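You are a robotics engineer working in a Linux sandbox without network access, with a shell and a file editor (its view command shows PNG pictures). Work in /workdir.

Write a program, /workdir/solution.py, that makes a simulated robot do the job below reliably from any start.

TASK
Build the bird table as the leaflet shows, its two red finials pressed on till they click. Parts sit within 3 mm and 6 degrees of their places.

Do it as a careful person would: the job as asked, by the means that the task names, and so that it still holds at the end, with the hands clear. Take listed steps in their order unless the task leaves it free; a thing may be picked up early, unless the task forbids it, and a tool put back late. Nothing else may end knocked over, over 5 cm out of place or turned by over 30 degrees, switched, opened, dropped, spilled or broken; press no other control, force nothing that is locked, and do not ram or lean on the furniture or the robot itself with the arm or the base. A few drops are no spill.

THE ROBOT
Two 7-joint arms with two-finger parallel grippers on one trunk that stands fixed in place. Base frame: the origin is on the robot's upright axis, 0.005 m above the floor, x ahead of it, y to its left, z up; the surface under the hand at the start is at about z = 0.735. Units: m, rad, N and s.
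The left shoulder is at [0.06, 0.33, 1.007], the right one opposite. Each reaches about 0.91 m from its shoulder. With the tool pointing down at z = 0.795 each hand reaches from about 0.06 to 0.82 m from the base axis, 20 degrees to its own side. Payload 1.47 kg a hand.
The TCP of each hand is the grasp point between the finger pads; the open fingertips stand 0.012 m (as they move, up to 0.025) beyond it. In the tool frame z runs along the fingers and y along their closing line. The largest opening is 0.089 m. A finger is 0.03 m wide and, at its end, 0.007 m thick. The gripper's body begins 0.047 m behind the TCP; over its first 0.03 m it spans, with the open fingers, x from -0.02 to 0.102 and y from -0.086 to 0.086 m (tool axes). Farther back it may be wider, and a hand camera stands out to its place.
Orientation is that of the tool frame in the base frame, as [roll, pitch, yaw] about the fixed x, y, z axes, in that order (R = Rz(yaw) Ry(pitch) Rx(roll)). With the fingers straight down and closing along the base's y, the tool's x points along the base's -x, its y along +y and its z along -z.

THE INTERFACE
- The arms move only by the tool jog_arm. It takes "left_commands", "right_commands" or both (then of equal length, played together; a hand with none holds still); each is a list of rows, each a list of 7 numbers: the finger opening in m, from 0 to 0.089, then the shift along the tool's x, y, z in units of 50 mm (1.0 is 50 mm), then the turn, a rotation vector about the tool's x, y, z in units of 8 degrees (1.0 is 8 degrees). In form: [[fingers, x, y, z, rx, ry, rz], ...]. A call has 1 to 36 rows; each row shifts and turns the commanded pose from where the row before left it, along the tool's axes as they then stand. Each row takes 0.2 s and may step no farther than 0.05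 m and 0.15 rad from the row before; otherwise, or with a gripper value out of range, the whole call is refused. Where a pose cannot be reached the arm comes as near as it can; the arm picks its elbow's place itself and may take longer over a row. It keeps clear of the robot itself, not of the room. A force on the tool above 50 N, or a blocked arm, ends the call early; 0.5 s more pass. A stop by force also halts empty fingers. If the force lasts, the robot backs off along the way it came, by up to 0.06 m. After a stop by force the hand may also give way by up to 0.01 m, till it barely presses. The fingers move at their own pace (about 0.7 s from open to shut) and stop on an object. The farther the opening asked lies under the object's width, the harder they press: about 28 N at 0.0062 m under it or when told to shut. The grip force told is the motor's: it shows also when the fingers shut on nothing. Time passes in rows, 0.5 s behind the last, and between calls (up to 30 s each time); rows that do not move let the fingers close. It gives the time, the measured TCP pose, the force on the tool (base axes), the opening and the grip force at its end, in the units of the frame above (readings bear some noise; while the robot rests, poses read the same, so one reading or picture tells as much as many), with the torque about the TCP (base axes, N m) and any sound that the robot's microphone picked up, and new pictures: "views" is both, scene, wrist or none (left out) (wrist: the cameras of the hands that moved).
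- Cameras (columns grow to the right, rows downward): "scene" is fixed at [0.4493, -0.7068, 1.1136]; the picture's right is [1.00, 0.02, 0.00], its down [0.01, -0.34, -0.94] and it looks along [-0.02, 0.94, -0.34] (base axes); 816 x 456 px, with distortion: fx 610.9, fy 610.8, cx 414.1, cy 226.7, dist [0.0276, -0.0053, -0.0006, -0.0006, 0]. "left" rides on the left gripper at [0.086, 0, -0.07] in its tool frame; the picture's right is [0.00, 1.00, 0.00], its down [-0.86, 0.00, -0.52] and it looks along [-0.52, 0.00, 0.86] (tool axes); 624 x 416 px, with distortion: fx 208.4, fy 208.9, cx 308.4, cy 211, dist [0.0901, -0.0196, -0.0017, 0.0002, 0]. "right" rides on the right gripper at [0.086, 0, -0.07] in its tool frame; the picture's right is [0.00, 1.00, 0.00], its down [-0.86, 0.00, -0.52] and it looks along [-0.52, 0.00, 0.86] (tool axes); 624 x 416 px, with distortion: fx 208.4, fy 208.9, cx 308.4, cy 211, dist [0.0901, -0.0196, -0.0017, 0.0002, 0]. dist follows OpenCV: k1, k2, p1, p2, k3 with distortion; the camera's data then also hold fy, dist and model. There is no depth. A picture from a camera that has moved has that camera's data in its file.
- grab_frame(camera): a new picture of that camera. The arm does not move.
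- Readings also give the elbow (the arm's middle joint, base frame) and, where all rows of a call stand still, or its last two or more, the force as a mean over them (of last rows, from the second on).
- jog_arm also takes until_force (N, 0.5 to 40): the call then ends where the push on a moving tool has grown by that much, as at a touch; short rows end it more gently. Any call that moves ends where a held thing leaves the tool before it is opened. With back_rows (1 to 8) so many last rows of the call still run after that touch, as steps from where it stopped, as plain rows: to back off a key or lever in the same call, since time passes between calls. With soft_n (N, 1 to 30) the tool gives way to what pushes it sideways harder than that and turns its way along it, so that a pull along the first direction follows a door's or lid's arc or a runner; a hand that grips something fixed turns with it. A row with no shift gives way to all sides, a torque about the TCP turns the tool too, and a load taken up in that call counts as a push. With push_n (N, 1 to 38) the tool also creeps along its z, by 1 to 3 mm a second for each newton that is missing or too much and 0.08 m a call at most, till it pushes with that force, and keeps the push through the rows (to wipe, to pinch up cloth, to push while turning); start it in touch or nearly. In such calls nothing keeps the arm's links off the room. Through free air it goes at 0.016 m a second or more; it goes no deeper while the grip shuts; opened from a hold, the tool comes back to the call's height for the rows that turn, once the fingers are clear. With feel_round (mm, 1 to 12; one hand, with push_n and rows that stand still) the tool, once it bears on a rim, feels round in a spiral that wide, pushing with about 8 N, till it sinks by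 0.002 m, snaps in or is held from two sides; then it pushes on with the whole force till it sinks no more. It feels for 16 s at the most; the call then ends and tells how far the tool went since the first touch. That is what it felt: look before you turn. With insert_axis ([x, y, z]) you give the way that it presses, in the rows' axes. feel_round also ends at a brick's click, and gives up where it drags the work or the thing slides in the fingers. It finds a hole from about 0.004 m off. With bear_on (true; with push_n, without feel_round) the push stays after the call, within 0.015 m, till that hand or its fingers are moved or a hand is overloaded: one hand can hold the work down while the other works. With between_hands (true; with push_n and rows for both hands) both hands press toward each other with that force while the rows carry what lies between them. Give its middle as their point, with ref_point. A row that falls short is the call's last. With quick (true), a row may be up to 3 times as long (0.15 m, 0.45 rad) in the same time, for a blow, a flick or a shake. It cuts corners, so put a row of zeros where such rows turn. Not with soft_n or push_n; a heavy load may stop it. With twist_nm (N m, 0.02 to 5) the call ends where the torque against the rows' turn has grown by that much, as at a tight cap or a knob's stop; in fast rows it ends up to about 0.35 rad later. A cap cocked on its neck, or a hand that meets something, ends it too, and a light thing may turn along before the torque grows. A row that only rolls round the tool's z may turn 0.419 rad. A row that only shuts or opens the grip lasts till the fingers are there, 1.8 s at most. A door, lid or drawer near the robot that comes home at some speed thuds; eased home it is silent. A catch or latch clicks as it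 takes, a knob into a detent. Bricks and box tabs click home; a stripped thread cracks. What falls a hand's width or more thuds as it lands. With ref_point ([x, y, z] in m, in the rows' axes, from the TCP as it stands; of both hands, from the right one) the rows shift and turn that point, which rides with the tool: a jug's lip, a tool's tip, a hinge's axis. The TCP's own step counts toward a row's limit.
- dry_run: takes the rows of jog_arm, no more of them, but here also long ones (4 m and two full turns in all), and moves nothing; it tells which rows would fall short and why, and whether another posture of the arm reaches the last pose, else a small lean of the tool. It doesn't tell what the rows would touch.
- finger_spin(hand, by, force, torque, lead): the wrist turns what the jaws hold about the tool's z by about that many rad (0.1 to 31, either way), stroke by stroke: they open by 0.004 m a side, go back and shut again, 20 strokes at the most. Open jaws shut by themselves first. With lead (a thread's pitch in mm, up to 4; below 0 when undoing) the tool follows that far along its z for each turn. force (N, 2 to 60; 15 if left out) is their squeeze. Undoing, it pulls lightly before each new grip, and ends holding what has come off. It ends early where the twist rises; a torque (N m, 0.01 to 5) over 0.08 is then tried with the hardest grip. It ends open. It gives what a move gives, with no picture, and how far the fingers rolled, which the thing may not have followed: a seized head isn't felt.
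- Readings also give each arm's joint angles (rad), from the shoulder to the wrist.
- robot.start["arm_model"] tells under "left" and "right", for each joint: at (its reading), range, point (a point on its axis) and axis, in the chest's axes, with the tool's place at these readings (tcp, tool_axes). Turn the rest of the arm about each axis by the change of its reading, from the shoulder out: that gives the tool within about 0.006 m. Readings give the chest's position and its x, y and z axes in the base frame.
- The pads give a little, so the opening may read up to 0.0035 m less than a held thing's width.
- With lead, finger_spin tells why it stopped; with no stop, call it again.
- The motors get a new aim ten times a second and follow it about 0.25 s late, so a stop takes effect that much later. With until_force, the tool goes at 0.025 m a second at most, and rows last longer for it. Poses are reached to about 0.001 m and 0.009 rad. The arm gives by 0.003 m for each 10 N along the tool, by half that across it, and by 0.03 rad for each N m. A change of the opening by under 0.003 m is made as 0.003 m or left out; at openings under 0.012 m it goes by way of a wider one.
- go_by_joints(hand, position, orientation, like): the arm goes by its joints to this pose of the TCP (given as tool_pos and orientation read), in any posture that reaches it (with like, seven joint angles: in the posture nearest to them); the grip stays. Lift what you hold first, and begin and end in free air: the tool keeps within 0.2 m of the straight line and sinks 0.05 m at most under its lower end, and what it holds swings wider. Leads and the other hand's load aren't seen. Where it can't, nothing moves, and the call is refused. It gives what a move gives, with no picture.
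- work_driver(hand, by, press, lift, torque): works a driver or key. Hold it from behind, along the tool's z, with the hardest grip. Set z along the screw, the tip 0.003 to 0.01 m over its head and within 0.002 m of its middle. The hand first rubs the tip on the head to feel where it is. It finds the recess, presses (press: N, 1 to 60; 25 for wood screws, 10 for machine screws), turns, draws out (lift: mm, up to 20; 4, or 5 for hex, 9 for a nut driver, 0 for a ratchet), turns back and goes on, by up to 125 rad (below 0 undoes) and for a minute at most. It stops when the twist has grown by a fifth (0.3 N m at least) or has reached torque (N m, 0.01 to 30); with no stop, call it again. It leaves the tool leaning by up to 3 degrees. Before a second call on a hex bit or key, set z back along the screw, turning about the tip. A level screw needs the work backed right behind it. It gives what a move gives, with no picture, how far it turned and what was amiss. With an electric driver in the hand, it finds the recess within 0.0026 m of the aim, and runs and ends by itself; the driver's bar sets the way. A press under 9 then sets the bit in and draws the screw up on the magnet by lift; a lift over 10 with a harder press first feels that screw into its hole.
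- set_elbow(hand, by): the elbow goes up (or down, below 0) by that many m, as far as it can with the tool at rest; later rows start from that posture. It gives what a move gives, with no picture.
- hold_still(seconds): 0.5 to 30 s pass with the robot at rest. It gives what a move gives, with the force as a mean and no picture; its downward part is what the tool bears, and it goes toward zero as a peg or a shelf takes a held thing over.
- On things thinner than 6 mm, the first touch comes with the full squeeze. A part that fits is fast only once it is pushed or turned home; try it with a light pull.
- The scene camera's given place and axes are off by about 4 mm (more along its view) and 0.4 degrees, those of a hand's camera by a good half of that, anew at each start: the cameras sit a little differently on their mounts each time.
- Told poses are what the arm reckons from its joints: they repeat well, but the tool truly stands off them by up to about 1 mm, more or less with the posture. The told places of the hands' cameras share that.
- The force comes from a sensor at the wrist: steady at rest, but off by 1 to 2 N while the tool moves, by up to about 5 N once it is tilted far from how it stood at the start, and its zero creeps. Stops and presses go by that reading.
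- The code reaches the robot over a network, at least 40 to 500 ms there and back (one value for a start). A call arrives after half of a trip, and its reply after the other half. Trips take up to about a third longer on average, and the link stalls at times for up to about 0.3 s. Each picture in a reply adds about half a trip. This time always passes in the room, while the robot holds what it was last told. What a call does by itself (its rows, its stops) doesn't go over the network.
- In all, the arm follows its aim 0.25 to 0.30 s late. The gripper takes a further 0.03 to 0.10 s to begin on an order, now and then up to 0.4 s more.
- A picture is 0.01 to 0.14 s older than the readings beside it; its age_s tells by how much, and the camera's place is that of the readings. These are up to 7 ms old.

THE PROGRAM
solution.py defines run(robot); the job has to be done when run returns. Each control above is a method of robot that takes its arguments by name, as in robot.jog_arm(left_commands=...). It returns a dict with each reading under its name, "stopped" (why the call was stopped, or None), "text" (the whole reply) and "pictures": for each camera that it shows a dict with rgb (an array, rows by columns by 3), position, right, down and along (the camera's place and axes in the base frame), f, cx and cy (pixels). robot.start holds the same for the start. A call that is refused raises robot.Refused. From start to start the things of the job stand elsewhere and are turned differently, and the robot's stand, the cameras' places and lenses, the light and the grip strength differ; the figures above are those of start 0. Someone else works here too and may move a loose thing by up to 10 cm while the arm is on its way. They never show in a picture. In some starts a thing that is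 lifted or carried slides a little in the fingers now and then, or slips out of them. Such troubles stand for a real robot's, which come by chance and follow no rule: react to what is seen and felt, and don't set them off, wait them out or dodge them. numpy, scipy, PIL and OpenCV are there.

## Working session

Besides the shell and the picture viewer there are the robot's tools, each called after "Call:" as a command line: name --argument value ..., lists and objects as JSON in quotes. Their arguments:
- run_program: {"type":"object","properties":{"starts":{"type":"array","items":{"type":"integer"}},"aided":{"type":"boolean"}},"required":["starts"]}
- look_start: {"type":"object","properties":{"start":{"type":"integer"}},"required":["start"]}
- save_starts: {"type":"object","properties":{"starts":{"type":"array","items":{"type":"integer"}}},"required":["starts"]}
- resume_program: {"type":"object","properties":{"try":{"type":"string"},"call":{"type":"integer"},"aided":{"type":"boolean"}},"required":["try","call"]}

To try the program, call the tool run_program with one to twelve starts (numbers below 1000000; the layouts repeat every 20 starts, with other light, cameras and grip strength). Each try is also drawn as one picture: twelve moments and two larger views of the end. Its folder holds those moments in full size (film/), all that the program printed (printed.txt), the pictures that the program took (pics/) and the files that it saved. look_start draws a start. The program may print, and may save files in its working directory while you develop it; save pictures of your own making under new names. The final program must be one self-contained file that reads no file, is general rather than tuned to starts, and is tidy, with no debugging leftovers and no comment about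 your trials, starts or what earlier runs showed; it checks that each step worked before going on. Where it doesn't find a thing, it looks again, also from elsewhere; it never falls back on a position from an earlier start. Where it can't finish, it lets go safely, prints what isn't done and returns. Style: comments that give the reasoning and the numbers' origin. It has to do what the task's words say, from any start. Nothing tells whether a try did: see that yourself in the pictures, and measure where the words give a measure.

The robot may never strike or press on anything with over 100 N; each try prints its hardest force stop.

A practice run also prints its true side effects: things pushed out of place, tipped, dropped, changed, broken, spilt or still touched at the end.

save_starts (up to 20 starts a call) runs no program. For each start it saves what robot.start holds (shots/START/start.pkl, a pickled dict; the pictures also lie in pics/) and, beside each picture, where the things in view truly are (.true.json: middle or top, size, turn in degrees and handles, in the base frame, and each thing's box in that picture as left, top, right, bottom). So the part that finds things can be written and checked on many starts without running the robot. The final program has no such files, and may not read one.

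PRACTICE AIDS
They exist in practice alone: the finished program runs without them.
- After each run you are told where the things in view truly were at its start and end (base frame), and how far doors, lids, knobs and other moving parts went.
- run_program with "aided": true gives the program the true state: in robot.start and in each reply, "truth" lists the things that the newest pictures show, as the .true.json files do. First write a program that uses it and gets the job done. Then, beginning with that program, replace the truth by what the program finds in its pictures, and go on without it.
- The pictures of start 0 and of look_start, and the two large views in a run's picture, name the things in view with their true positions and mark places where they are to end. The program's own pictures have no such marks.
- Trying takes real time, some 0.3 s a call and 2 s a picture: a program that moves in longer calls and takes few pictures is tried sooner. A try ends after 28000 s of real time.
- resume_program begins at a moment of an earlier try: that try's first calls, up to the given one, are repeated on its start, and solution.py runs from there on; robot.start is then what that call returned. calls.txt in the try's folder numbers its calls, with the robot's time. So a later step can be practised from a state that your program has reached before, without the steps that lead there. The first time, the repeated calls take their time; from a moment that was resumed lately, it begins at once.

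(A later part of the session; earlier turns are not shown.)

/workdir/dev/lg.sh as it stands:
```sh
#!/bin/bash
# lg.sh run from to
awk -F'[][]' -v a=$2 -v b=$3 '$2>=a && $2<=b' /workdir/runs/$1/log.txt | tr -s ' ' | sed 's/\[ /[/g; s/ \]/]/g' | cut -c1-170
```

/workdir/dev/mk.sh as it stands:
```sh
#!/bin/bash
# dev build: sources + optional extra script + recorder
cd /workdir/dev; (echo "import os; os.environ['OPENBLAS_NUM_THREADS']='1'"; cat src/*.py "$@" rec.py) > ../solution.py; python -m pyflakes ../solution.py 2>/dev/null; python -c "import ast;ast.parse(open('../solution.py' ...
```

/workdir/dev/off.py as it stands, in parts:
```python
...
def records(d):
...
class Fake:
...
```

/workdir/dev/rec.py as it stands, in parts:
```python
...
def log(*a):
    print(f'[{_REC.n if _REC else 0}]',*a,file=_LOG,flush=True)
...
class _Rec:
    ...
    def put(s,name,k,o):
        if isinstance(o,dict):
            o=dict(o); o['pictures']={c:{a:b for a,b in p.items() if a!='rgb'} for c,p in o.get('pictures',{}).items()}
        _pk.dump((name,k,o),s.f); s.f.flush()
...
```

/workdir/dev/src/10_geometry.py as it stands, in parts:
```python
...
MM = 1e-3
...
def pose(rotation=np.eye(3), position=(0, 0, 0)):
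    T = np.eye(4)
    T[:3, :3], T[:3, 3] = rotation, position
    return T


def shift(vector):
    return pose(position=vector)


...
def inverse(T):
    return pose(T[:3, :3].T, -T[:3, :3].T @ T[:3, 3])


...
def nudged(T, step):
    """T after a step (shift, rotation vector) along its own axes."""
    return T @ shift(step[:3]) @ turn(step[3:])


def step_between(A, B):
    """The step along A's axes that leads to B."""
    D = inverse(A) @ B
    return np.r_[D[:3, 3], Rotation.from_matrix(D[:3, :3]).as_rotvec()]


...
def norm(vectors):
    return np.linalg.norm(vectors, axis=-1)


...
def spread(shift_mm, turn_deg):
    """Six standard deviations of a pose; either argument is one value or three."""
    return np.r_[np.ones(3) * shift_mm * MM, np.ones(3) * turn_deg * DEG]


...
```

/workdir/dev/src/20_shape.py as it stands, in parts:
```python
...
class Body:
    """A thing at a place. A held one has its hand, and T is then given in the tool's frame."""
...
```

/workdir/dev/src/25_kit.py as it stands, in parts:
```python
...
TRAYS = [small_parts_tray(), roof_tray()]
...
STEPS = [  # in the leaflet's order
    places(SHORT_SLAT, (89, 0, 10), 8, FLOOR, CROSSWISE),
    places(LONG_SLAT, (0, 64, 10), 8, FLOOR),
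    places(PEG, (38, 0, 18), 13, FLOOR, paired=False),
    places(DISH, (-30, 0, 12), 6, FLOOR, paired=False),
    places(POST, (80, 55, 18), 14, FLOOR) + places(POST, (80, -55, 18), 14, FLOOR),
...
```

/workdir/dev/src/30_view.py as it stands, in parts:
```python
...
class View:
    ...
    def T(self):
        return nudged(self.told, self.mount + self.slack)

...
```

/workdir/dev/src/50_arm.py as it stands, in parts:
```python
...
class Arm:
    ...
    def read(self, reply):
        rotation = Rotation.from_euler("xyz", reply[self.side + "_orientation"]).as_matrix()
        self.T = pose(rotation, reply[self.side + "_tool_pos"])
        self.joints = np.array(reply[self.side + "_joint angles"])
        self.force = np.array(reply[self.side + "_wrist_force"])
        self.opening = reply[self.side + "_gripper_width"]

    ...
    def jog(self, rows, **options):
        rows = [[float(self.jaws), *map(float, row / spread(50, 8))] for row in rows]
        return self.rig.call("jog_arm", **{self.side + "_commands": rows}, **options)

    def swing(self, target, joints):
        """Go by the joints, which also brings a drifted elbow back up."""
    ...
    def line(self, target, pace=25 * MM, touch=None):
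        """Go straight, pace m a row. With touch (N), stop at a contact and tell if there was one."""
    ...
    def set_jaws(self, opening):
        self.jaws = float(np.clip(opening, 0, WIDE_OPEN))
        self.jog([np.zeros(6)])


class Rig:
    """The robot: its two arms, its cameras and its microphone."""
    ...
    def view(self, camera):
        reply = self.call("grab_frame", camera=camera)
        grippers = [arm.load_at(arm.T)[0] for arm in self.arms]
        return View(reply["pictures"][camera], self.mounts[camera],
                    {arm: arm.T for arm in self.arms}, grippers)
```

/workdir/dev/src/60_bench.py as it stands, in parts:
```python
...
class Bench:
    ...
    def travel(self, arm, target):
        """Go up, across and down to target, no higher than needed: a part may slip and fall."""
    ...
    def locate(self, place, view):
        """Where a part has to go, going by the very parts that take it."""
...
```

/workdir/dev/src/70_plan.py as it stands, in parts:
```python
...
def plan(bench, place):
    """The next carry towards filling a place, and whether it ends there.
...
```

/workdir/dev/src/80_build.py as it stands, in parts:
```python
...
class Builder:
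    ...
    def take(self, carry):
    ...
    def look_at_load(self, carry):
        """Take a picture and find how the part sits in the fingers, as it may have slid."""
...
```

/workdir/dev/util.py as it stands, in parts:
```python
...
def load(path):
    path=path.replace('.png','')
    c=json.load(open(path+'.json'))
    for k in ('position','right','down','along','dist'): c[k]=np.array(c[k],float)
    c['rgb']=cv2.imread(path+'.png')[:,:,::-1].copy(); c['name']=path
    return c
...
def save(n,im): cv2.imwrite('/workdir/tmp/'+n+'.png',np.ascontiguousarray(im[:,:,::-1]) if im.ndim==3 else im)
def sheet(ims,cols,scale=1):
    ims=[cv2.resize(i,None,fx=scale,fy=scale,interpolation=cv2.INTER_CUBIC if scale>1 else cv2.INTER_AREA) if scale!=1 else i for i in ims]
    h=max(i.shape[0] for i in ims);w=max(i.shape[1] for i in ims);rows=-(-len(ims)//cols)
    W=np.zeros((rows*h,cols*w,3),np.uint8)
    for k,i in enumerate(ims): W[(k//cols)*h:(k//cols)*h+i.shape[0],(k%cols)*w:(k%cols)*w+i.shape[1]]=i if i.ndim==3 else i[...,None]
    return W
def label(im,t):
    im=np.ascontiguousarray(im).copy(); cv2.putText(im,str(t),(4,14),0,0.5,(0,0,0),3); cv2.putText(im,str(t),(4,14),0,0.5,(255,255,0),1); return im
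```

View /workdir/tmp/a.png

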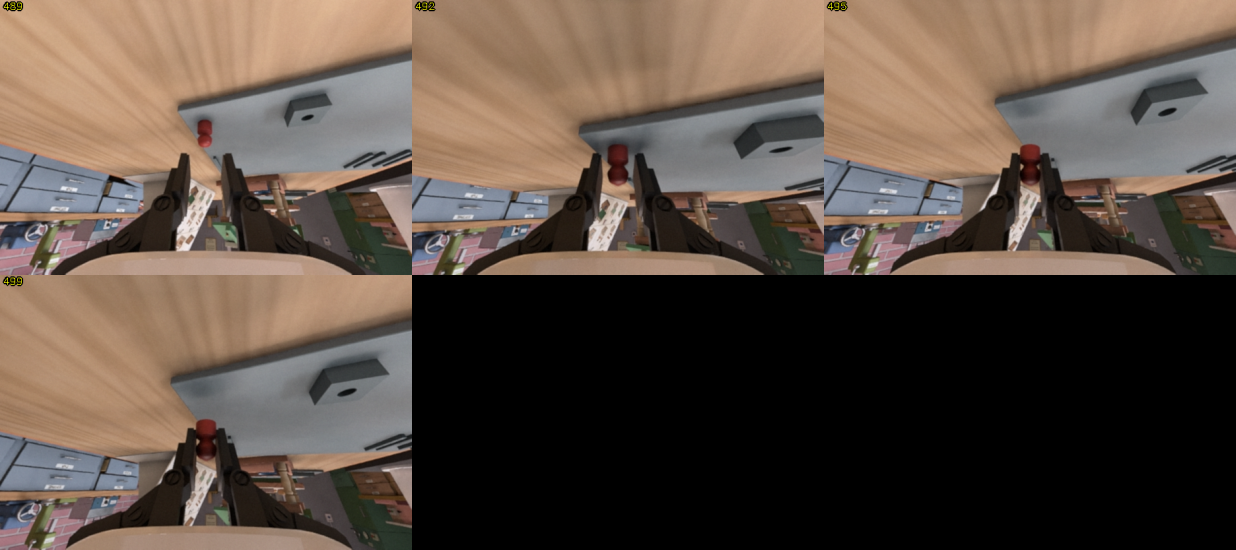

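```bash
cd /workdir && for r in 62 63 64 66 67 69 70 71 72; do awk -v r=$r '/PLAN/{p=$3" "$4} /in hand/{l=$0} /SLID/{print r,p,l}' runs/012_start$r/log.txt | tr -s ' ' | sed 's/\[ /[/g; s/ \]/]/g; s/in hand \([0-9.]*\) \[[^]]*\]/\1/' | cut -c1-110; done
```

```text
62 ridge beam [399] 0.66 loose 0.74 [1.19 -0.06 0.47 -0.1 0.89 0.04] 13.9
62 roof panel [420] 0.63 loose 0.71 [-0.24 0.03 -0.73 0.05 0.34 0.08] 13.9
63 roof panel [436] 0.68 loose 0.79 [0.1 0.05 -0.72 -0.04 -0.06 0.12] 14.0
64 short slat [44] 0.54 loose 0.71 [-7.1 -0.16 8.73 -0.04 -12.16 0.02] 7.9
64 short slat [46] 0.49 loose 0.61 [2.87 -0.04 -5.94 0.12 6.86 -0.01] 7.9
64 apple peg [181] 0.5 loose 0.65 [-2.6 -0.1 4.09 -0.14 3.03 -0.] 15.5
64 gable left [419] 0.42 loose 0.66 [-0.34 -0.26 3.09 -0.08 0.13 -0.13] 18.0
64 ridge beam [441] 0.53 loose 0.65 [0.04 0.4 3.33 0.02 2.5 0.23] 14.0
64 ridge beam [443] 0.64 loose 0.75 [-1.51 -0.45 -1. -0.07 -2.27 0.05] 14.0
66 finial right [546] 0.38 loose 0.64 [-0.6 0.22 -0.61 0.03 2.84 -0.01] 17.7
66 finial right [550] 0.39 loose 0.61 [0.33 -0.05 0.74 0.01 -1.18 -0.01] 17.7
67 short slat [45] 0.69 loose 0.82 [4.2 0.26 -0.91 0.05 -5.8 0.06] 7.9
67 short slat [67] 0.64 loose 0.78 [0.05 -0. 1.93 -0. -8.46 0.] 7.9
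67 short slat [77] 0.52 loose 0.66 [-3.96 -0.04 1.66 -0. 2.43 -0.01] 7.9
67 short slat [94] 0.64 loose 0.8 [1.41 0.4 -0.72 -0.05 0.32 0.16] 7.9
67 short slat [127] 0.67 loose 0.77 [3.75 0.08 -0.25 -0.23 -6.56 0.13] 7.9
67 short slat [140] 0.58 loose 0.77 [-3.97 0.01 1.19 0.1 5.17 -0.05] 7.9
67 ridge beam [503] 0.66 loose 0.86 [-1.48 0.01 -2.35 0.18 1.96 0.07] 13.9
67 ridge beam [577] 0.49 loose 0.78 [0.22 -0.03 -0.02 0.13 -5.23 0.04] 13.9
67 ridge beam [641] 0.75 loose 0.84 [-0.56 -0.34 -1.96 0.05 -1.68 -0.01] 13.9
69 short slat [58] 0.5 loose 0.61 [-3.49 -0.27 -0.14 0.03 -11.16 -0.13] 7.9
69 short slat [60] 0.63 loose 0.82 [-4.02 -0.15 9.16 0.04 -1.79 -0.01] 7.9
69 long slat [122] 0.58 loose 0.69 [2.1 0.26 0.69 0.32 -2.19 -0.13] 7.9
69 long slat [134] 0.58 loose 0.71 [1.14 0.04 2.97 0.38 -2.35 -0.14] 7.9
69 long slat [145] 0.63 loose 0.74 [-3.5 -0.23 -0.74 0.29 2.46 0.02] 7.9
69 seed dish [247] 0.18 loose 0.35 [-0.61 -0.8 -2.01 0.2 -0.66 -0.01] 53.2
69 post left [339] 0.4 loose 0.54 [0.59 -0. 1.13 -0.07 0.65 0.] 20.0
70 short slat [77] 0.68 loose 0.78 [-0.2 0.42 1.36 -0.04 -0.31 0.14] 7.9
70 short slat [79] 0.73 loose 0.82 [-0.65 -0.2 -0.63 -0.09 0.27 -0.14] 7.9
70 apple peg [141] 0.26 loose 0.41 [3.66 -0.94 1.9 0.14 -4.45 0.16] 15.8
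70 apple peg [145] 0.14 loose 0.27 [-3.02 0.19 -1.91 -0.01 2.86 -0.03] 15.8
70 seed dish [174] 0.58 loose 0.75 [-6.01 0.39 3.37 0.05 -3.64 -0.03] 53.6
70 post left [220] 0.5 loose 0.67 [-0.07 0.24 2.74 -0.24 0.49 0.] 19.4
70 post left [222] 0.55 loose 0.69 [0.06 -0.04 -2.83 0.21 -0.34 -0.] 19.4
70 gable left [334] 0.56 loose 0.65 [-1.77 -0.22 0.03 -0.07 -0.07 -0.01] 18.0
70 ridge beam [394] 0.76 loose 0.89 [1.48 0.2 -1.71 0.17 -0.07 -0.09] 14.0
70 ridge cap [468] 0.82 loose 0.9 [-0.09 0.79 -0.9 -0.1 -0.09 0.22] 36.0
70 ridge cap [474] 0.86 loose 0.95 [-0.27 -0.01 0.98 -0.04 -0.36 0.05] 36.0
71 apple peg [143] 0.48 loose 0.65 [0.39 0.05 1.06 -0.18 1.92 0.04] 16.0
72 short slat [41] 0.77 loose 0.87 [-0.29 0.34 -0.88 0.25 1.05 0.13] 8.0
72 short slat [146] 0.65 loose 0.73 [-0.33 -0.16 -0.79 0.03 -0.96 -0.02] 8.0
72 seed dish [247] 0.34 loose 0.45 [-1.35 0.34 -0.26 0.17 3.94 -0.] 53.6
72 post left [314] 0.45 loose 0.54 [-0.36 0.48 1.68 -0.09 0.07 -0.] 19.6
72 post left [316] 0.46 loose 0.57 [-0.37 -0.23 -1.79 -0.08 -0.16 0.] 19.6
72 ridge beam [450] 0.61 loose 0.7 [1.55 0.19 0.56 -0.15 0.31 -0.01] 14.0
72 ridge beam [494] 0.46 loose 0.68 [0.48 0.41 -0.74 0.05 5.02 -0.08] 14.0
```

```bash
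cd /workdir/dev; ./lg.sh 012_start64 410 447 | grep -v -E "confirm"; cat > cr.py <<'E'
# cr.py run n1 n2 ... : central crops of given pictures (k=2)
from off import *
R=records(sys.argv[1]); ims=[]
for i in map(int,sys.argv[2:]):
    for c,p in R[i][2]['pictures'].items():
        im=cv2.imread(p['file'])[:,:,::-1]; im=im[40:340,210:410] if c!='scene' else im[60:360,300:600]
        ims.append(label(cv2.resize(im,None,fx=2,fy=2,interpolation=cv2.INTER_CUBIC),i))
save('a',sheet(ims,4,1))
E
python cr.py 012_start64 415 419 438 441 40 44 177 181
```

```text
[413] gripped -0.0 [-0.19 -0.08 -0.25 0.1 -0.04 0.01] [-0.2 0. 0.4]
[415] in hand 0.72 [0.31 0.18 0.01 0.12 0.05 0.03] loose 0.75 [0.07 0.17 0.46 0.1 -0.04 0.03] 18.0
[419] in hand 0.42 [0.09 -0.28 0. -0.1 -0.36 -0.09] loose 0.66 [-0.34 -0.26 3.09 -0.08 0.13 -0.13] 18.0
[419] SLID
[419] floor [0.18 0.04 -0.34 -0.01 0.02 0.09] [0.62 0.25]
[419] mates 2 [-0.32 -0.78 0.01 -0.02 0.01 -0.05]
[421] in hand 0.71 [-0.44 0.21 -0.01 -0.06 -0.29 -0.03] loose 0.78 [-0.92 0.21 0.24 -0.08 -0.23 -0.05] 18.0
[421] floor [0.25 -0.3 0.1 -0.02 0.02 -0.] [0.58 0.25]
[421] mates 2 [-0.61 -0.49 0.01 -0.01 0.01 0.05]
[424] push 0 [0.38 0.37 -0.5] [-0.4 0.3 0.7]
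[424] TAPS gable 1 -0.5
[427] floor [0.25 0.26 -0.03 0.02 -0. -0.02] [0.56 0.29]
[427] sits 0.71 0.5 [0.49 0. -0.05]
[427] PLAN ridge beam right True 1.8 [14, 15] [4.52 0. 38.87]
[435] gripped 0.0 [-0.14 0.22 -0.3 -0.15 -0.15 -0.24] [-0.6 0. 0.2]
[437] in hand 0.76 [0.29 0.17 0. 0.06 0.1 -0.25] loose 0.79 [0.39 0.17 -0.07 0.11 -0.04 -0.23] 14.0
[441] in hand 0.53 [0.05 0.39 0. 0.04 -0.38 0.23] loose 0.65 [0.04 0.4 3.33 0.02 2.5 0.23] 14.0
[441] SLID
[441] floor [-1.06 0.24 -0.01 -0. -0. -0.06] [0.17 0.1]
[441] mates 2 [-0.02 0.08 -0.12 0. -0. 0.02]
[443] in hand 0.64 [-0.18 -0.45 -0. -0.07 -0.04 0.05] loose 0.75 [-1.51 -0.45 -1. -0.07 -2.27 0.05] 14.0
[443] SLID
[443] floor [0.03 0.04 -0.03 -0.02 -0. 0.03] [0.18 0.1]
[443] mates 2 [0.01 0.11 -0.12 -0. -0.02 -0.02]
[446] push 0 [0.2 -0.5 15.32] [-0.1 0.3 0.7]
```

View /workdir/tmp/a.png

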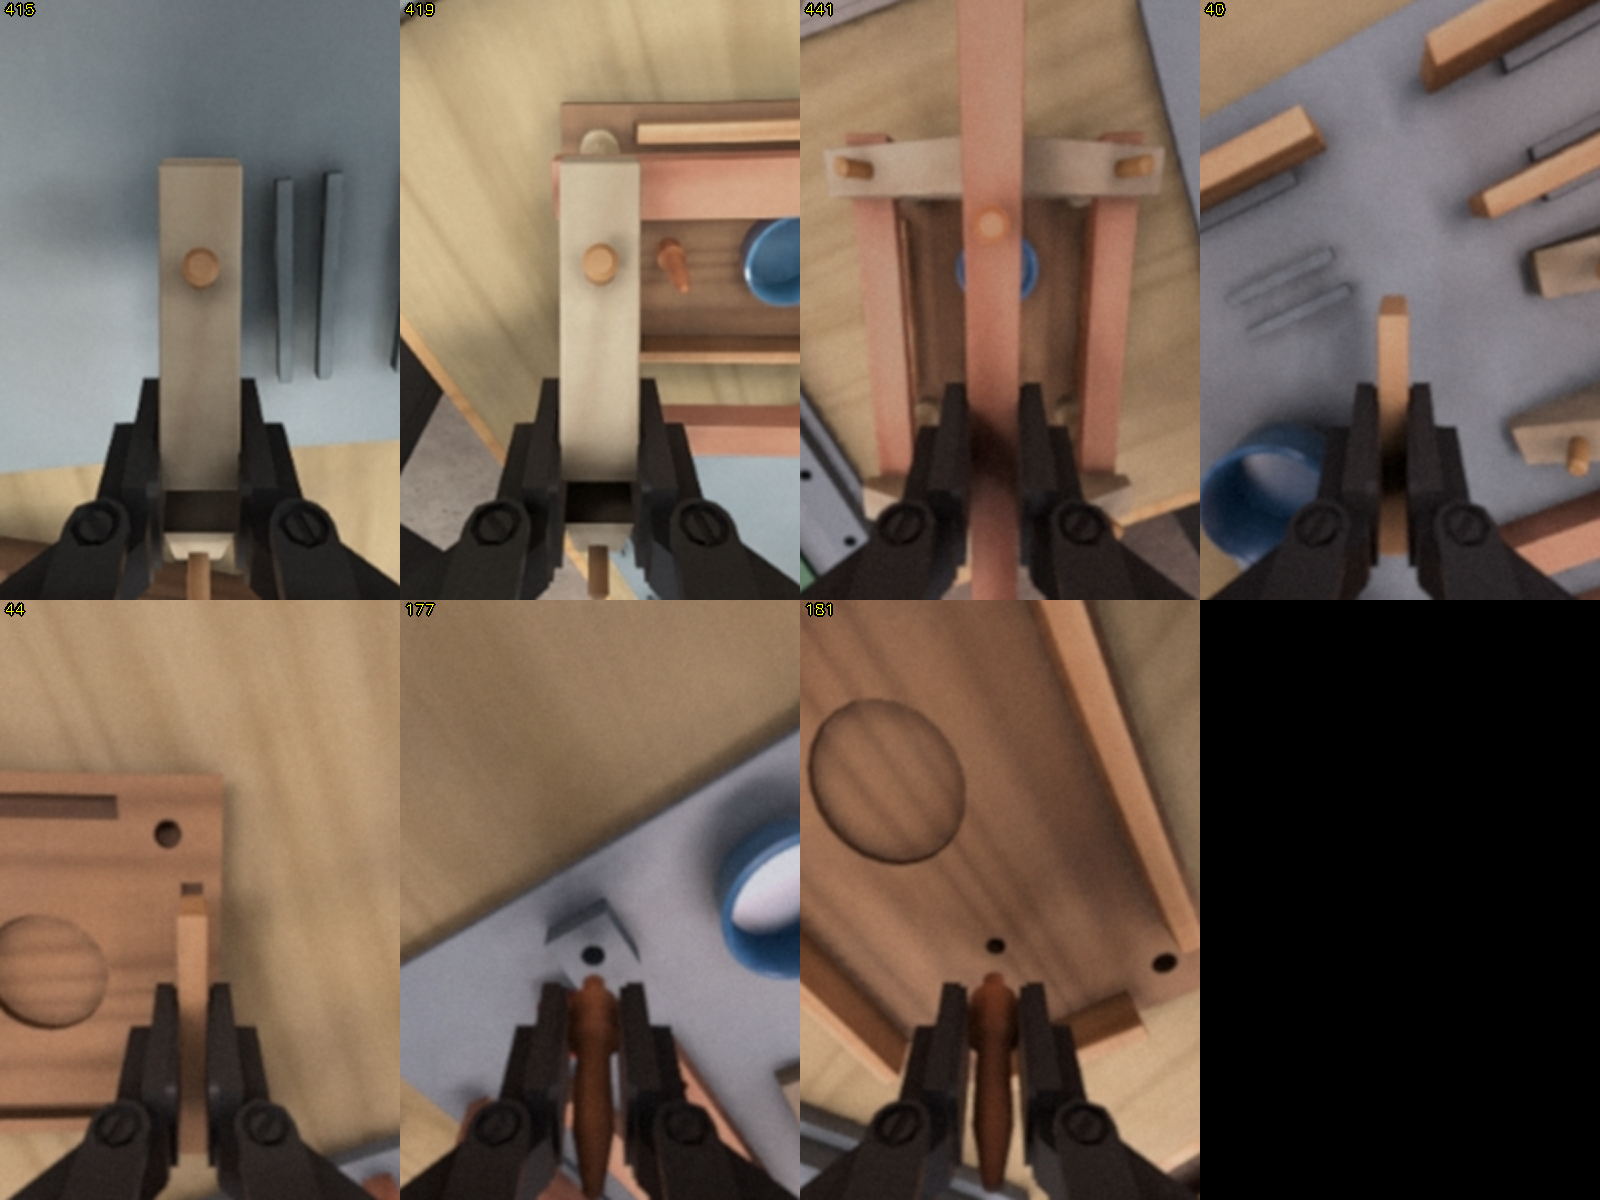

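```bash
cd /workdir; for r in 64 66 67 70 72; do echo == $r; awk '/PLAN/{p=($3=="ridge" && $4=="beam")} p' runs/012_start$r/log.txt | grep -E "rim|push|mates|SLID|PLAN|SETB" | tr -s ' ' | sed 's/\[ /[/g; s/ \]/]/g; s/\(push.*\]\) \[.*/\1/' | head -32 | cut -c1-70 | paste - - ; done
```

```text
== 64
[427] PLAN ridge beam right True 1.8 [14, 15] [4.52 0. 38.87]	[441] SLID
[441] mates 2 [-0.02 0.08 -0.12 0. -0. 0.02]	[443] SLID
[443] mates 2 [0.01 0.11 -0.12 -0. -0.02 -0.02]	[446] push 0 [0.2 -0.5 15.32]
[449] push 1 [-0.58 -0.31 7.6]	[452] push 2 [-1.4 -0.69 10.55]
[454] rim 3 [-0.35 -0.03 -1.46]	[455] push 3 [-0.18 -0.59 -1.05]
== 66
[378] PLAN ridge beam left True 0.7 [1, 0] [-0. 0. 35.46]	[393] mates 2 [0.08 -0.04 -0.16 0.02 -0.01 -0.]
[395] mates 2 [0.04 -0.01 -0.08 0.03 -0.02 0.01]	[398] push 0 [0.55 -0.77 14.34]
[401] push 1 [0.77 -1.18 14.44]	[404] push 2 [0.52 -2.01 14.44]
[407] push 3 [1.49 -0.69 14.54]	[409] mates 2 [0.04 -0.02 -0.03 0.03 -0.04 0.01]
[412] push 4 [0.23 -1.47 14.44]	[415] push 5 [2.03 -1.53 14.55]
[418] push 6 [0.93 -0.43 -1.06]	
== 67
[472] PLAN ridge beam right True 0.4 [0, 0] [-0. 0. 35.46]	[487] mates 2 [-0.1 -0.11 -0.12 0.07 -0.1 0.]
[489] mates 2 [-0.08 -0.02 0.13 0.06 -0.08 -0.01]	[492] push 0 [-0.99 -0.37 6.73]
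[495] push 1 [-2.3 -0.23 6.53]	[497] rim 2 [-1.22 -0.94 -1.67]
[498] push 2 [-1.1 -1.16 12.83]	[501] push 3 [-0.93 0.19 8.14]
[503] SLID	[503] mates 2 [-0.15 0.22 -0.02 0.03 -0.03 -0.07]
[505] rim 4 [-0.85 -0.5 -1.22]	[506] push 4 [-1.44 -0.4 4.96]
[509] push 5 [0.65 -0.79 14.17]	[512] push 6 [-0.37 0.49 4.87]
[514] rim 7 [-0.17 -0.81 -1.33]	[515] push 7 [-0.11 -1.02 14.07]
[517] mates 2 [-0.09 0.16 0.03 0.02 -0.02 -0.08]	[520] push 8 [2.13 -0.11 8.14]
[523] push 9 [0.44 0.17 6.63]	[526] push 10 [2.35 -0.24 12.55]
[535] SETBACK the right arm fell short	[535] PLAN ridge beam right True 0.4 [0, 0] [-0. 0. 35.46]
[538] SETBACK a ridge beam has moved	[548] PLAN ridge beam right True 0.4 [0, 0] [-0. 0. 35.46]
[561] mates 2 [-0.03 -0.06 0.02 0.05 -0.03 -0.08]	[563] mates 2 [-0.1 0.14 -0.15 0.03 -0.05 -0.15]
[566] push 0 [-0.78 -0.07 14.87]	[569] push 1 [-1.46 0.22 14.77]
[572] push 2 [-0.9 -0.65 8.48]	[574] rim 3 [-0.71 -0.62 -2.93]
[575] push 3 [-0.35 -0.17 6.68]	[577] SLID
== 70
[363] PLAN ridge beam left True 3.5 [14, 15] [44.52 0. 38.87]	[378] mates 2 [0.12 -0.28 -0.25 -0.06 0.02 0.01]
[380] mates 2 [0.11 -0.25 -0.22 -0.05 0.01 0.01]	[383] push 0 [0.14 0.08 8.01]
[386] push 1 [-0.95 0.12 4.21]	[389] push 2 [-1.36 0.04 4.51]
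[392] push 3 [-0.92 0.58 4.55]	[394] SLID
[394] mates 2 [0.08 -0.18 -0.09 -0.08 0. -0.02]	[397] push 4 [-2.31 0.2 6.42]
[400] push 5 [-0.35 -0.9 14.84]	[402] rim 6 [-0.98 0.3 -1.08]
[403] push 6 [-2.18 0.65 9.45]	[406] push 7 [-2.82 -0.68 5.28]
[408] mates 2 [0.03 0.34 -0.01 -0.05 0.03 -0.03]	[411] push 8 [-0.47 0.18 -0.95]
== 72
[435] PLAN ridge beam left True 0.4 [0, 0] [-0. 0. 35.46]	[450] SLID
[450] mates 2 [0.02 0.04 -0.09 0.03 0.06 0.07]	[452] mates 2 [-0.03 0.03 -0.02 0.02 0.02 0.06]
[455] push 0 [0.06 -0.59 14.09]	[458] push 1 [0.05 -1.61 14.19]
[461] push 2 [0.36 -2.38 14.09]	[464] push 3 [0.57 -1.9 14.09]
[466] mates 2 [0.03 0.02 0.03 0.01 0.01 0.06]	[469] push 4 [-0.88 -2.02 14.18]
[472] push 5 [0.92 -2.01 13.98]	[475] push 6 [-0.09 -1.41 14.08]
[478] push 7 [-0.39 -3.08 13.98]	[480] mates 2 [0.07 0.03 -0.1 0.03 -0.01 0.04]
[482] rim 8 [1.36 -1.51 -0.9]	[483] push 8 [1.53 -1.73 20.1]
[486] push 9 [-1.19 -1.85 14.3]	[488] rim 10 [0.31 -2.8 -1.6]
[489] push 10 [0.19 -2.71 14.3]	[492] push 11 [0.76 -1.34 6.82]
[494] SLID	[494] mates 2 [0.04 0.03 -0.01 0.02 -0.03 0.06]
[497] push 12 [-1.39 -3.52 14.32]	[499] rim 13 [1.68 -3.57 -0.78]
[500] push 13 [1.75 -3.66 20.12]	[503] push 14 [-1.24 -2.18 14.33]
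[506] push 15 [-1.05 -4.28 14.32]	[515] SETBACK the ridge beam does not go in
[515] PLAN ridge beam left True 0.4 [0, 0] [-0. 0. 35.46]	[518] SETBACK a ridge beam has moved
[529] SETBACK no hand can get at a ridge beam	[529] SETBACK no hand can get at a ridge beam
```

```bash
cd /workdir/dev; cat > aim.py <<'E'
# aim.py run from to : commanded (reconstructed) vs measured pose, in tool axes
from off import *
R=records(sys.argv[1]); rig=Rig(Fake(R)); a0,b0=int(sys.argv[2]),int(sys.argv[3])
for i,(n,k,o) in enumerate(R):
    if not isinstance(o,dict) or n in('grab_frame','start'): continue
    s=k.get('hand') or ('left' if 'left_commands' in k else 'right'); a=rig.arms[s=='right']; a.read(o)
    if n=='go_by_joints': a.aim=pose(Rotation.from_euler('xyz',k['orientation']).as_matrix(),k['position'])
    else:
        st=T=a.aim
        for r in k[s+'_commands']: T=nudged(T,np.array(r[1:])*spread(50,8))
        a.aim=T
        if o['stopped']:
            way=step_between(st,T); g=step_between(st,a.T)[:3]@way[:3]/(way[:3]@way[:3]); a.aim=nudged(st,way*np.clip(g,0,1))
    if i==a0: ref=a.aim
    if a0<=i<=b0: print(i,n[:2],'aim',step_between(ref,a.aim)[:3]/MM,'err',step_between(a.aim,a.T)/spread(1,1),'S' if o['stopped'] else ' ',o[s+'_moment'])
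E
python aim.py 012_start72 449 478
```

```text
449 jo aim [0. 0. 0.] err [ 0.12 -0.05 -0.32  0.06 -0.14 -0.24]   [-0.03, 0.09, -0.01]
451 jo aim [-1.62 -0.06 18.64] err [ 0.09  0.27  0.24 -0.03  0.17 -0.19]   [0.01, 0.05, -0.01]
453 jo aim [-1.84  0.45 22.18] err [ 0.31 -0.21  0.21 -0.07 -0.23 -0.2 ]   [0.03, 0.1, 0.0]
454 jo aim [-1.83  0.49 28.46] err [ 0.34 -0.62  0.12 -0.07 -0.23 -0.2 ]   [-0.04, 0.05, 0.0]
455 jo aim [-1.82  0.51 31.58] err [-0.03 -0.45  0.    0.22 -0.06 -0.09] S [-0.04, 0.08, -0.01]
456 jo aim [-1.53  0.06 22.18] err [-0.42  0.05  0.11  0.22 -0.06 -0.09]   [-0.04, 0.08, -0.01]
457 jo aim [-1.52  0.1  28.57] err [-0.25 -0.68  0.62  0.22 -0.06 -0.09]   [-0.01, 0.07, 0.0]
458 jo aim [-1.52  0.12 31.49] err [-0.32 -1.08  0.01  0.22 -0.06 -0.09] S [-0.01, 0.09, -0.01]
459 jo aim [-1.96 -0.57 22.18] err [ 0.02  0.17  0.3   0.22 -0.06 -0.09]   [0.02, 0.09, -0.01]
460 jo aim [-1.95 -0.52 28.38] err [-0.17 -0.3   0.22  0.22 -0.06 -0.09]   [-0.06, 0.05, -0.01]
461 jo aim [-1.95 -0.5  31.59] err [-0.19 -1.01  0.01  0.57 -0.06 -0.09] S [0.0, 0.11, -0.01]
462 jo aim [-2.43  0.27 22.18] err [ 0.06 -0.19  0.01  0.05 -0.12 -0.09]   [0.01, 0.04, -0.01]
463 jo aim [-2.42  0.32 28.67] err [ 0.27 -0.73 -0.08  0.05 -0.12 -0.09]   [0.04, 0.07, -0.01]
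464 jo aim [-2.41  0.34 31.59] err [ 0.13 -1.51  0.01  0.34 -0.17 -0.09] S [0.0, 0.14, -0.01]
465 jo aim [-1.84  0.42 18.68] err [ 0.23 -0.09  0.31 -0.18 -0.23 -0.15]   [0.0, 0.11, -0.01]
467 jo aim [-1.06 -0.7  22.18] err [-0.52 -0.48  0.41  0.01 -0.24 -0.08]   [-0.03, 0.07, -0.01]
468 jo aim [-1.05 -0.66 28.26] err [ 0.05 -0.68  0.53  0.01 -0.24 -0.08]   [-0.01, 0.07, 0.0]
469 jo aim [-1.04 -0.63 31.49] err [ 0.08 -1.09  0.01  0.36 -0.18 -0.08] S [-0.03, 0.08, 0.0]
470 jo aim [-2.99 -0.95 22.18] err [ 0.02 -0.58  0.52 -0.04  0.11  0.09]   [0.01, 0.11, -0.01]
471 jo aim [-2.98 -0.91 28.18] err [ 0.1  -0.7   0.32  0.07  0.05  0.03]   [0.0, 0.08, -0.01]
472 jo aim [-2.97 -0.88 31.7 ] err [ 0.17 -0.91  0.01  0.24 -0.12  0.03] S [0.01, 0.06, 0.0]
473 jo aim [-1.73  0.12 22.17] err [-0.02 -0.55  0.21  0.24 -0.12  0.03]   [0.0, 0.07, -0.01]
474 jo aim [-1.71  0.16 28.46] err [-0.11 -1.04 -0.07  0.36 -0.12  0.03]   [-0.04, 0.12, -0.01]
475 jo aim [-1.71  0.18 31.59] err [-0.08 -1.45  0.01  0.13 -0.12  0.03] S [-0.07, 0.04, -0.03]
476 jo aim [-1.43 -1.3  22.18] err [-0.16 -0.49  0.01  0.13 -0.12  0.03]   [-0.02, 0.04, -0.01]
477 jo aim [-1.42 -1.25 28.67] err [-0.13 -0.9  -0.07  0.13 -0.12  0.03]   [-0.01, 0.07, 0.0]
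478 jo aim [-1.42 -1.23 31.7 ] err [-0.04 -1.52  0.01  0.41 -0.18  0.03] S [-0.01, 0.04, 0.01]
```

```bash
cd /workdir/dev; python - <<'E'
import sys; sys.argv=['']
from off import *
ims=[]
for r,ns in(('012_start72',[452]),('012_start66',[395]),('012_start67',[489]),('012_start70',[380])):
    R=records(r)
    for i in ns:
        for c,p in R[i][2]['pictures'].items():
            im=cv2.imread(p['file'])[:,:,::-1][40:300,190:430]
            ims.append(label(cv2.resize(im,None,fx=3,fy=3,interpolation=cv2.INTER_CUBIC),r[-2:]+' '+str(i)))
save('a',sheet(ims,2,1))
E
```

```text
(no output)
```

View /workdir/tmp/a.png

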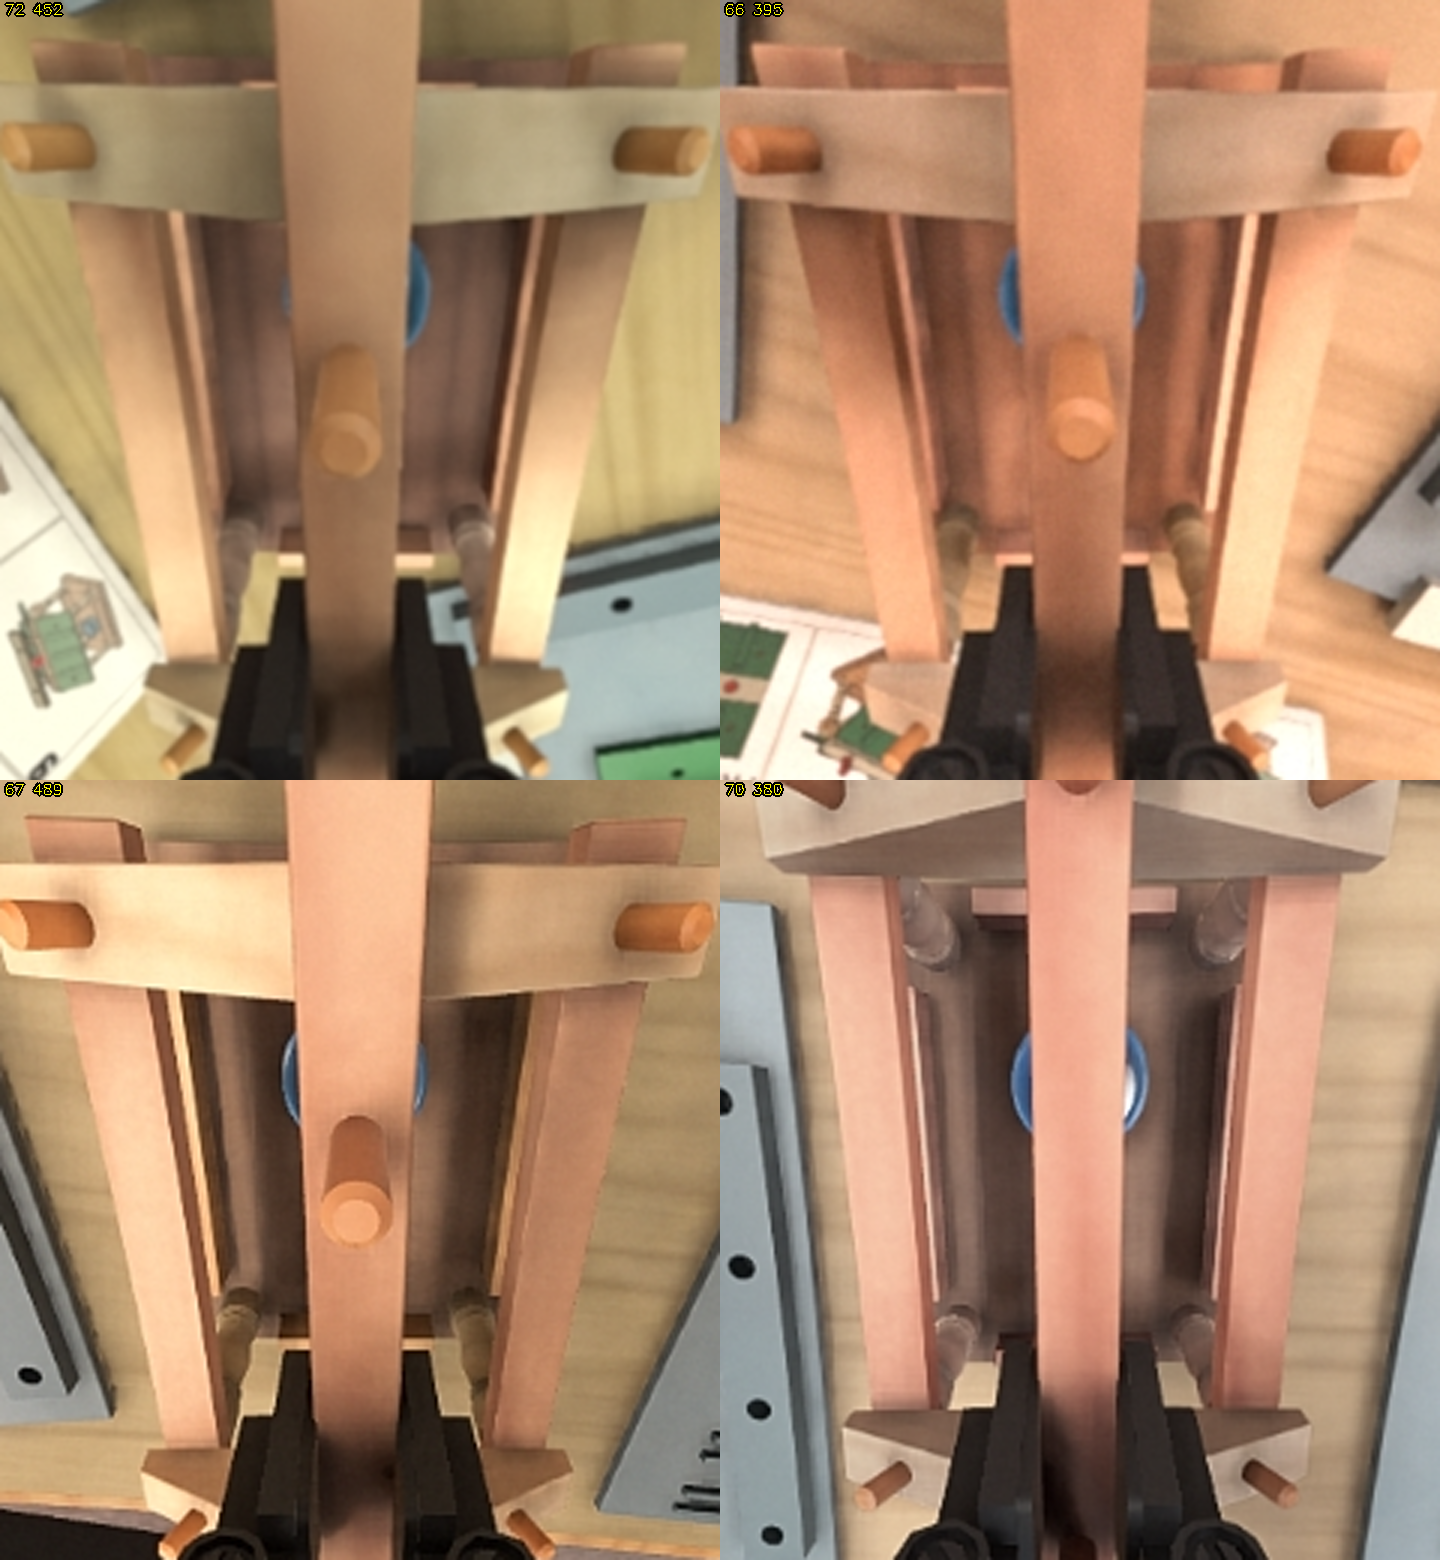

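```bash
cd /workdir; f(){ dev/lg.sh $1 $2 $3 | grep -E "rim|push|mates|SLID|PLAN|SETB|sits|in hand" | sed 's/\(push.*\]\) \[.*/\1/; s/in hand \([0-9.]*\) \[[^]]*\]/\1/' | cut -c1-72 | paste - - ; }; f 012_start72 30 110; echo; f 012_start69 100 150
```

```text
[30] PLAN short slat left True 0.5 [0, 0] [-0. 0. 37.27]	[41] 0.77 loose 0.87 [-0.29 0.34 -0.88 0.25 1.05 0.13] 8.0
[41] SLID	[45] 0.85 loose 0.9 [-0.84 0.07 1.01 -0.01 -1.4 -0.03] 8.0
[45] mates 1 [0.12 0.23 0.18 -0.04 0.04 -0.]	[47] 0.76 loose 0.81 [-0.47 -0.23 0.3 -0.05 -0.8 -0.14] 8.0
[47] mates 1 [0.07 0.09 0.14 0.01 0.02 -0.01]	[50] push 0 [0.02 -0.36 -0.22]
[53] sits 0.77 0.2 [-0.1 0.02 -0.01]	[53] PLAN short slat left True 0.5 [0, 0] [-0. 0. 37.27]
[64] 0.79 loose 0.79 [-0.18 0.5 -0.34 0.06 0.14 0.14] 8.0	[68] 0.6 loose 0.66 [0.29 -0.42 -0.95 -0.02 -0.84 -0.23] 8.0
[68] mates 1 [-0. 0.02 -0.04 0.02 0.01 -0.]	[70] 0.76 loose 0.8 [0.28 -0. -0.74 0.12 -0.51 -0.04] 8.0
[70] mates 1 [0. -0.02 -0.03 0.05 0.02 -0.01]	[72] rim 0 [-0.36 0.01 -2.9]
[73] push 0 [0.94 0.15 5.5]	[75] rim 1 [1.47 0.06 -2.2]
[76] push 1 [2.16 0.2 5.7]	[78] rim 2 [1.32 -0.22 -2.7]
[79] push 2 [1.15 -0.2 5.]	[81] rim 3 [1.01 -0.97 -1.]
[82] push 3 [1.17 -1.24 6.8]	[84] 0.78 loose 0.79 [0.19 0. -0.48 -0.08 -0.41 0.1] 8.0
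[84] mates 1 [-0.01 0.01 -0.05 0.03 -0. -0.]	[86] rim 4 [2.71 0.06 -1.22]
[87] push 4 [3.3 -0.08 6.48]	[89] rim 5 [0.63 -0.07 -2.02]
[90] push 5 [0.73 -0.05 5.58]	[92] rim 6 [1.42 -0.93 -1.52]
[93] push 6 [1.38 -0.73 6.28]	[95] rim 7 [2.44 0.05 -1.12]
[96] push 7 [1.5 0.17 6.18]	[98] 0.75 loose 0.76 [0.96 0.02 -2.37 0.01 2.6 -0.03] 8.0
[98] mates 1 [-0. -0.01 -0.06 0.04 0.02 0.]	[100] rim 8 [-0.07 -0.22 -3.09]
[101] push 8 [0.52 -0.33 5.01]	[103] rim 9 [3.53 -0.66 -1.39]
[104] push 9 [3.3 -0.5 6.61]	[106] rim 10 [0.91 0.76 -1.79]
[107] push 10 [1.32 0.74 6.31]	[109] rim 11 [0.9 -0.77 -1.49]
[110] push 11 [1.27 -0.44 4.81]	

[105] 0.73 loose 0.75 [0.11 0.07 0.37 0.07 -0.11 0.21] 7.9	[109] 0.62 loose 0.69 [0.18 -0.1 1.06 -0.19 0.09 -0.12] 7.9
[109] mates 1 [-0.25 0.16 -0.29 -0.03 -0.04 -0.03]	[111] 0.67 loose 0.68 [0.35 0.17 3.2 -0.09 3.12 0.12] 7.9
[111] mates 1 [-0.16 0.08 -0.19 0.01 0. -0.03]	[113] rim 0 [0. 0.14 -0.43]
[115] rim 1 [-0.44 0.16 -0.53]	[117] rim 2 [-0.36 0.11 -0.73]
[118] push 2 [-0.84 0.13 5.87]	[120] rim 3 [-0.78 0.67 2.47]
[122] 0.58 loose 0.69 [2.1 0.26 0.69 0.32 -2.19 -0.13] 7.9	[122] SLID
[122] mates 1 [-0.1 0.02 -0.11 0.03 -0. -0.02]	[125] push 4 [-2.47 -0.17 4.37]
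[128] push 5 [-2.05 -0.06 2.37]	[130] rim 6 [-2.9 0.59 -0.14]
[132] rim 7 [-3.61 -0.04 0.66]	[134] 0.58 loose 0.71 [1.14 0.04 2.97 0.38 -2.35 -0.14] 7.9
[134] SLID	[134] mates 1 [-0.03 0.01 -0.06 0.03 0.01 -0.01]
[136] rim 8 [-1.58 0.39 1.37]	[138] rim 9 [-3.61 0.25 0.55]
[141] push 10 [-2.31 -0.56 2.09]	[143] rim 11 [-2.02 -0.07 0.6]
[145] 0.63 loose 0.74 [-3.5 -0.23 -0.74 0.29 2.46 0.02] 7.9	[145] SLID
[145] mates 1 [-0.07 -0. -0.06 0.02 0.02 -0.]	[147] rim 12 [-4.53 0.02 -0.37]
[149] rim 13 [-1.3 0.3 -0.37]	
```

```bash
cd /workdir/dev; cat >> rec.py <<'E'
def resumed(robot,run_dir,name):
    "dev: a Builder in the state of a dump"
    d='/workdir/runs/'+run_dir; now=robot.start
    f=open(d+'/rec.pkl','rb'); robot.start=_pk.load(f)[2]
    robot.f.seek(0); robot.f.truncate(); robot.put('start',{},{**robot.start,'pictures':{c:p for c,p in now.get('pictures',{}).items()}})
    B=Builder(robot); D=_pk.load(open(f'{d}/{name}.pkl','rb')); b=B.bench
    S={s.name:s for s in list(globals().values())+TRAYS if isinstance(s,Shape)}
    for k in D['mounts']: B.rig.mounts[k][:]=D['mounts'][k]
    for k in('fixtures','loose','built'): setattr(b,k,[Body(S[n],T) for n,T in D[k]])
    b.table=D['table']
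    for a,(aim,jaws) in zip(B.rig.arms,D['aims']): a.read(now); a.aim,a.jaws=aim,jaws
    return B
E
cat > exB.py <<'E'
def run(robot):
    B=resumed(robot,'012_start72','bench1'); bench=B.bench; rig=B.rig
    place=next(p for p in STEPS[0] if norm((bench.built[1].T-bench.built[0].T@p.T)[:3,3])>0.01)
    carry,final=plan(bench,place); B.take(carry); arm=carry.arm
    twin=inverse(bench.built[0].T @ place.T) @ carry.goal
    goal=bench.built[0].T@place.T
    tool_for=lambda aside,above: goal @ shift(np.r_[aside, place.depth + above]) @ twin @ inverse(arm.held.T)
    offset=lambda:(inverse(goal) @ arm.T @ arm.held.T @ inverse(twin))[:3, 3]/MM
    bench.travel(arm,tool_for((0,0),0.025)); goal=bench.locate(place,B.look_at_load(carry)); rig.view('scene')
    arm.line(tool_for((0,0),0.006)); goal=bench.locate(place,B.look_at_load(carry)); rig.view('scene')
    H=arm.held.T
    def look():
        nonlocal goal
        arm.swing(tool_for((0,0),0.008),arm.joints); v=B.look_at_load(carry); arm.held.T=H; goal=bench.locate(place,v); rig.view('scene')
    for xy in [(x,0) for x in(-6,-4,-3,-2,-1.3,-0.6,0,0.6,1.3,2,3,4,6)]+[(0,y) for y in(-4,-3,-2,-1.3,-0.6,0.6,1.3,2,3,4)]:
        a=np.array(xy)*MM; arm.line(tool_for(a,2*MM)); t=arm.line(tool_for(a,-5*MM),0.4*MM,1.5); log('map',xy,t,offset()); arm.line(shift(Z*6*MM)@arm.aim)
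    look()
    for mode in 'A','B','D':
        for xy in (1.5,0),(-1.5,0),(0,1.2):
            a=np.array(xy)*MM; arm.line(tool_for(a,2*MM)); f0=arm.force
            if mode=='A': t=arm.line(tool_for(a,-12*MM),1*MM,12)
            if mode=='B':
                try: r=arm.jog([np.r_[0,0,1*MM,0,0,0]]*13,soft_n=1,until_force=8); t=r['stopped']; log(r['text'][-330:])
                except Setback as e: t=e
                arm.aim=arm.T
            if mode=='D':
                P=[tool_for(a+min(1.2,0.2*i)*MM*np.r_[np.cos(i*0.8),np.sin(i*0.8)]*min(1,(35-i)/4),max(-0.25*i,-4.5)*MM) for i in range(36)]
                r=arm.jog([step_between(p,q) for p,q in zip([arm.aim]+P,P)]); arm.aim=P[-1]; log('wiggled',offset(),arm.force-f0)
                t=arm.line(tool_for(a,-12*MM),1*MM,6)
            log('TRY',mode,xy,t,offset(),arm.force-f0)
            arm.jog([np.r_[0,0,-4*MM,0,0,0]]*3); look()
    for xy in [(1.8,1.2)]:
        a=np.array(xy)*MM; arm.line(tool_for(a,2*MM)); t=arm.line(tool_for(a,-5*MM),0.4*MM,1.5); log('C',offset())
        rig.view(arm.side); arm.set_jaws(0.013); rig.view(arm.side); rig.view('scene'); arm.line(shift(Z*0.05)@arm.aim); rig.view(arm.side); rig.view('scene')
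E
./mk.sh exB.py; python -c "
import pickle
for r,n in (('72','bench1'),('72','bench14'),('66','bench14')): print(pickle.load(open(f'/workdir/runs/012_start{r}/{n}.pkl','rb'))['n'])"; sed -n '50,55p' ../runs/012_start72/calls.txt | cut -c1-100
```

```text
53
435
378
50 127.1 s jog_arm
51 128.4 s jog_arm
52 130.3 s jog_arm
53 130.7 s grab_frame
54 132.1 s jog_arm
55 133.5 s jog_arm
```

Call:
resume_program --try "012_start72" --call 52

```text
start 72: the program ran to its end; ended at 388 s after 157 calls; force stops 0; side effects: none; picture: runs/015_start72/film.png
truly, at the start (base frame, m): bird table floor middle [0.573, 0.258, 0.752], turned 79.0 degrees; long rim slat middle [0.356, 0.009, 0.769], turned -82.0 degrees; short rim slat middle [0.376, -0.127, 0.769], turned -82.0 degrees; long rim slat middle [0.399, 0.015, 0.769], turned -82.0 degrees; short rim slat middle [0.438, -0.088, 0.769], turned -174.0 degrees; blue seed dish middle [0.501, -0.168, 0.767], turned -14.0 degrees; apple peg middle [0.565, -0.155, 0.79], turned -82.0 degrees; turned post middle [0.325, 0.384, 0.82], turned -82.0 degrees; turned post middle [0.394, 0.394, 0.82], turned -82.0 degrees; turned post middle [0.463, 0.404, 0.82], turned -82.0 degrees; turned post middle [0.533, 0.414, 0.82], turned -82.0 degrees; wall plate beam middle [0.546, 0.004, 0.762], turned -82.0 degrees; bird table gable middle [0.445, 0.011, 0.776], turned 8.0 degrees; green roof panel middle [0.31, 0.543, 0.764], turned -82.0 degrees; wall plate beam middle [0.596, 0.011, 0.762], turned -82.0 degrees; bird table gable middle [0.494, 0.019, 0.776], turned 8.0 degrees
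truly, at the end (base frame, m): bird table floor middle [0.573, 0.258, 0.752], turned 78.0 degrees; long rim slat middle [0.356, 0.009, 0.769], turned -82.0 degrees; short rim slat middle [0.558, 0.17, 0.772], turned -12.0 degrees; long rim slat middle [0.399, 0.015, 0.769], turned -82.0 degrees; short rim slat middle [0.592, 0.345, 0.768], turned -12.0 degrees; blue seed dish middle [0.501, -0.168, 0.767], turned -14.0 degrees; apple peg middle [0.565, -0.155, 0.79], turned -82.0 degrees; turned post middle [0.325, 0.384, 0.82], turned -82.0 degrees; turned post middle [0.394, 0.394, 0.82], turned -82.0 degrees; turned post middle [0.463, 0.404, 0.82], turned -82.0 degrees; turned post middle [0.533, 0.414, 0.82], turned -82.0 degrees; wall plate beam middle [0.546, 0.004, 0.762], turned -82.0 degrees; bird table gable middle [0.445, 0.011, 0.776], turned 8.0 degrees; green roof panel middle [0.31, 0.543, 0.764], turned -82.0 degrees; wall plate beam middle [0.596, 0.011, 0.762], turned -82.0 degrees; bird table gable middle [0.494, 0.019, 0.776], turned 8.0 degrees
```

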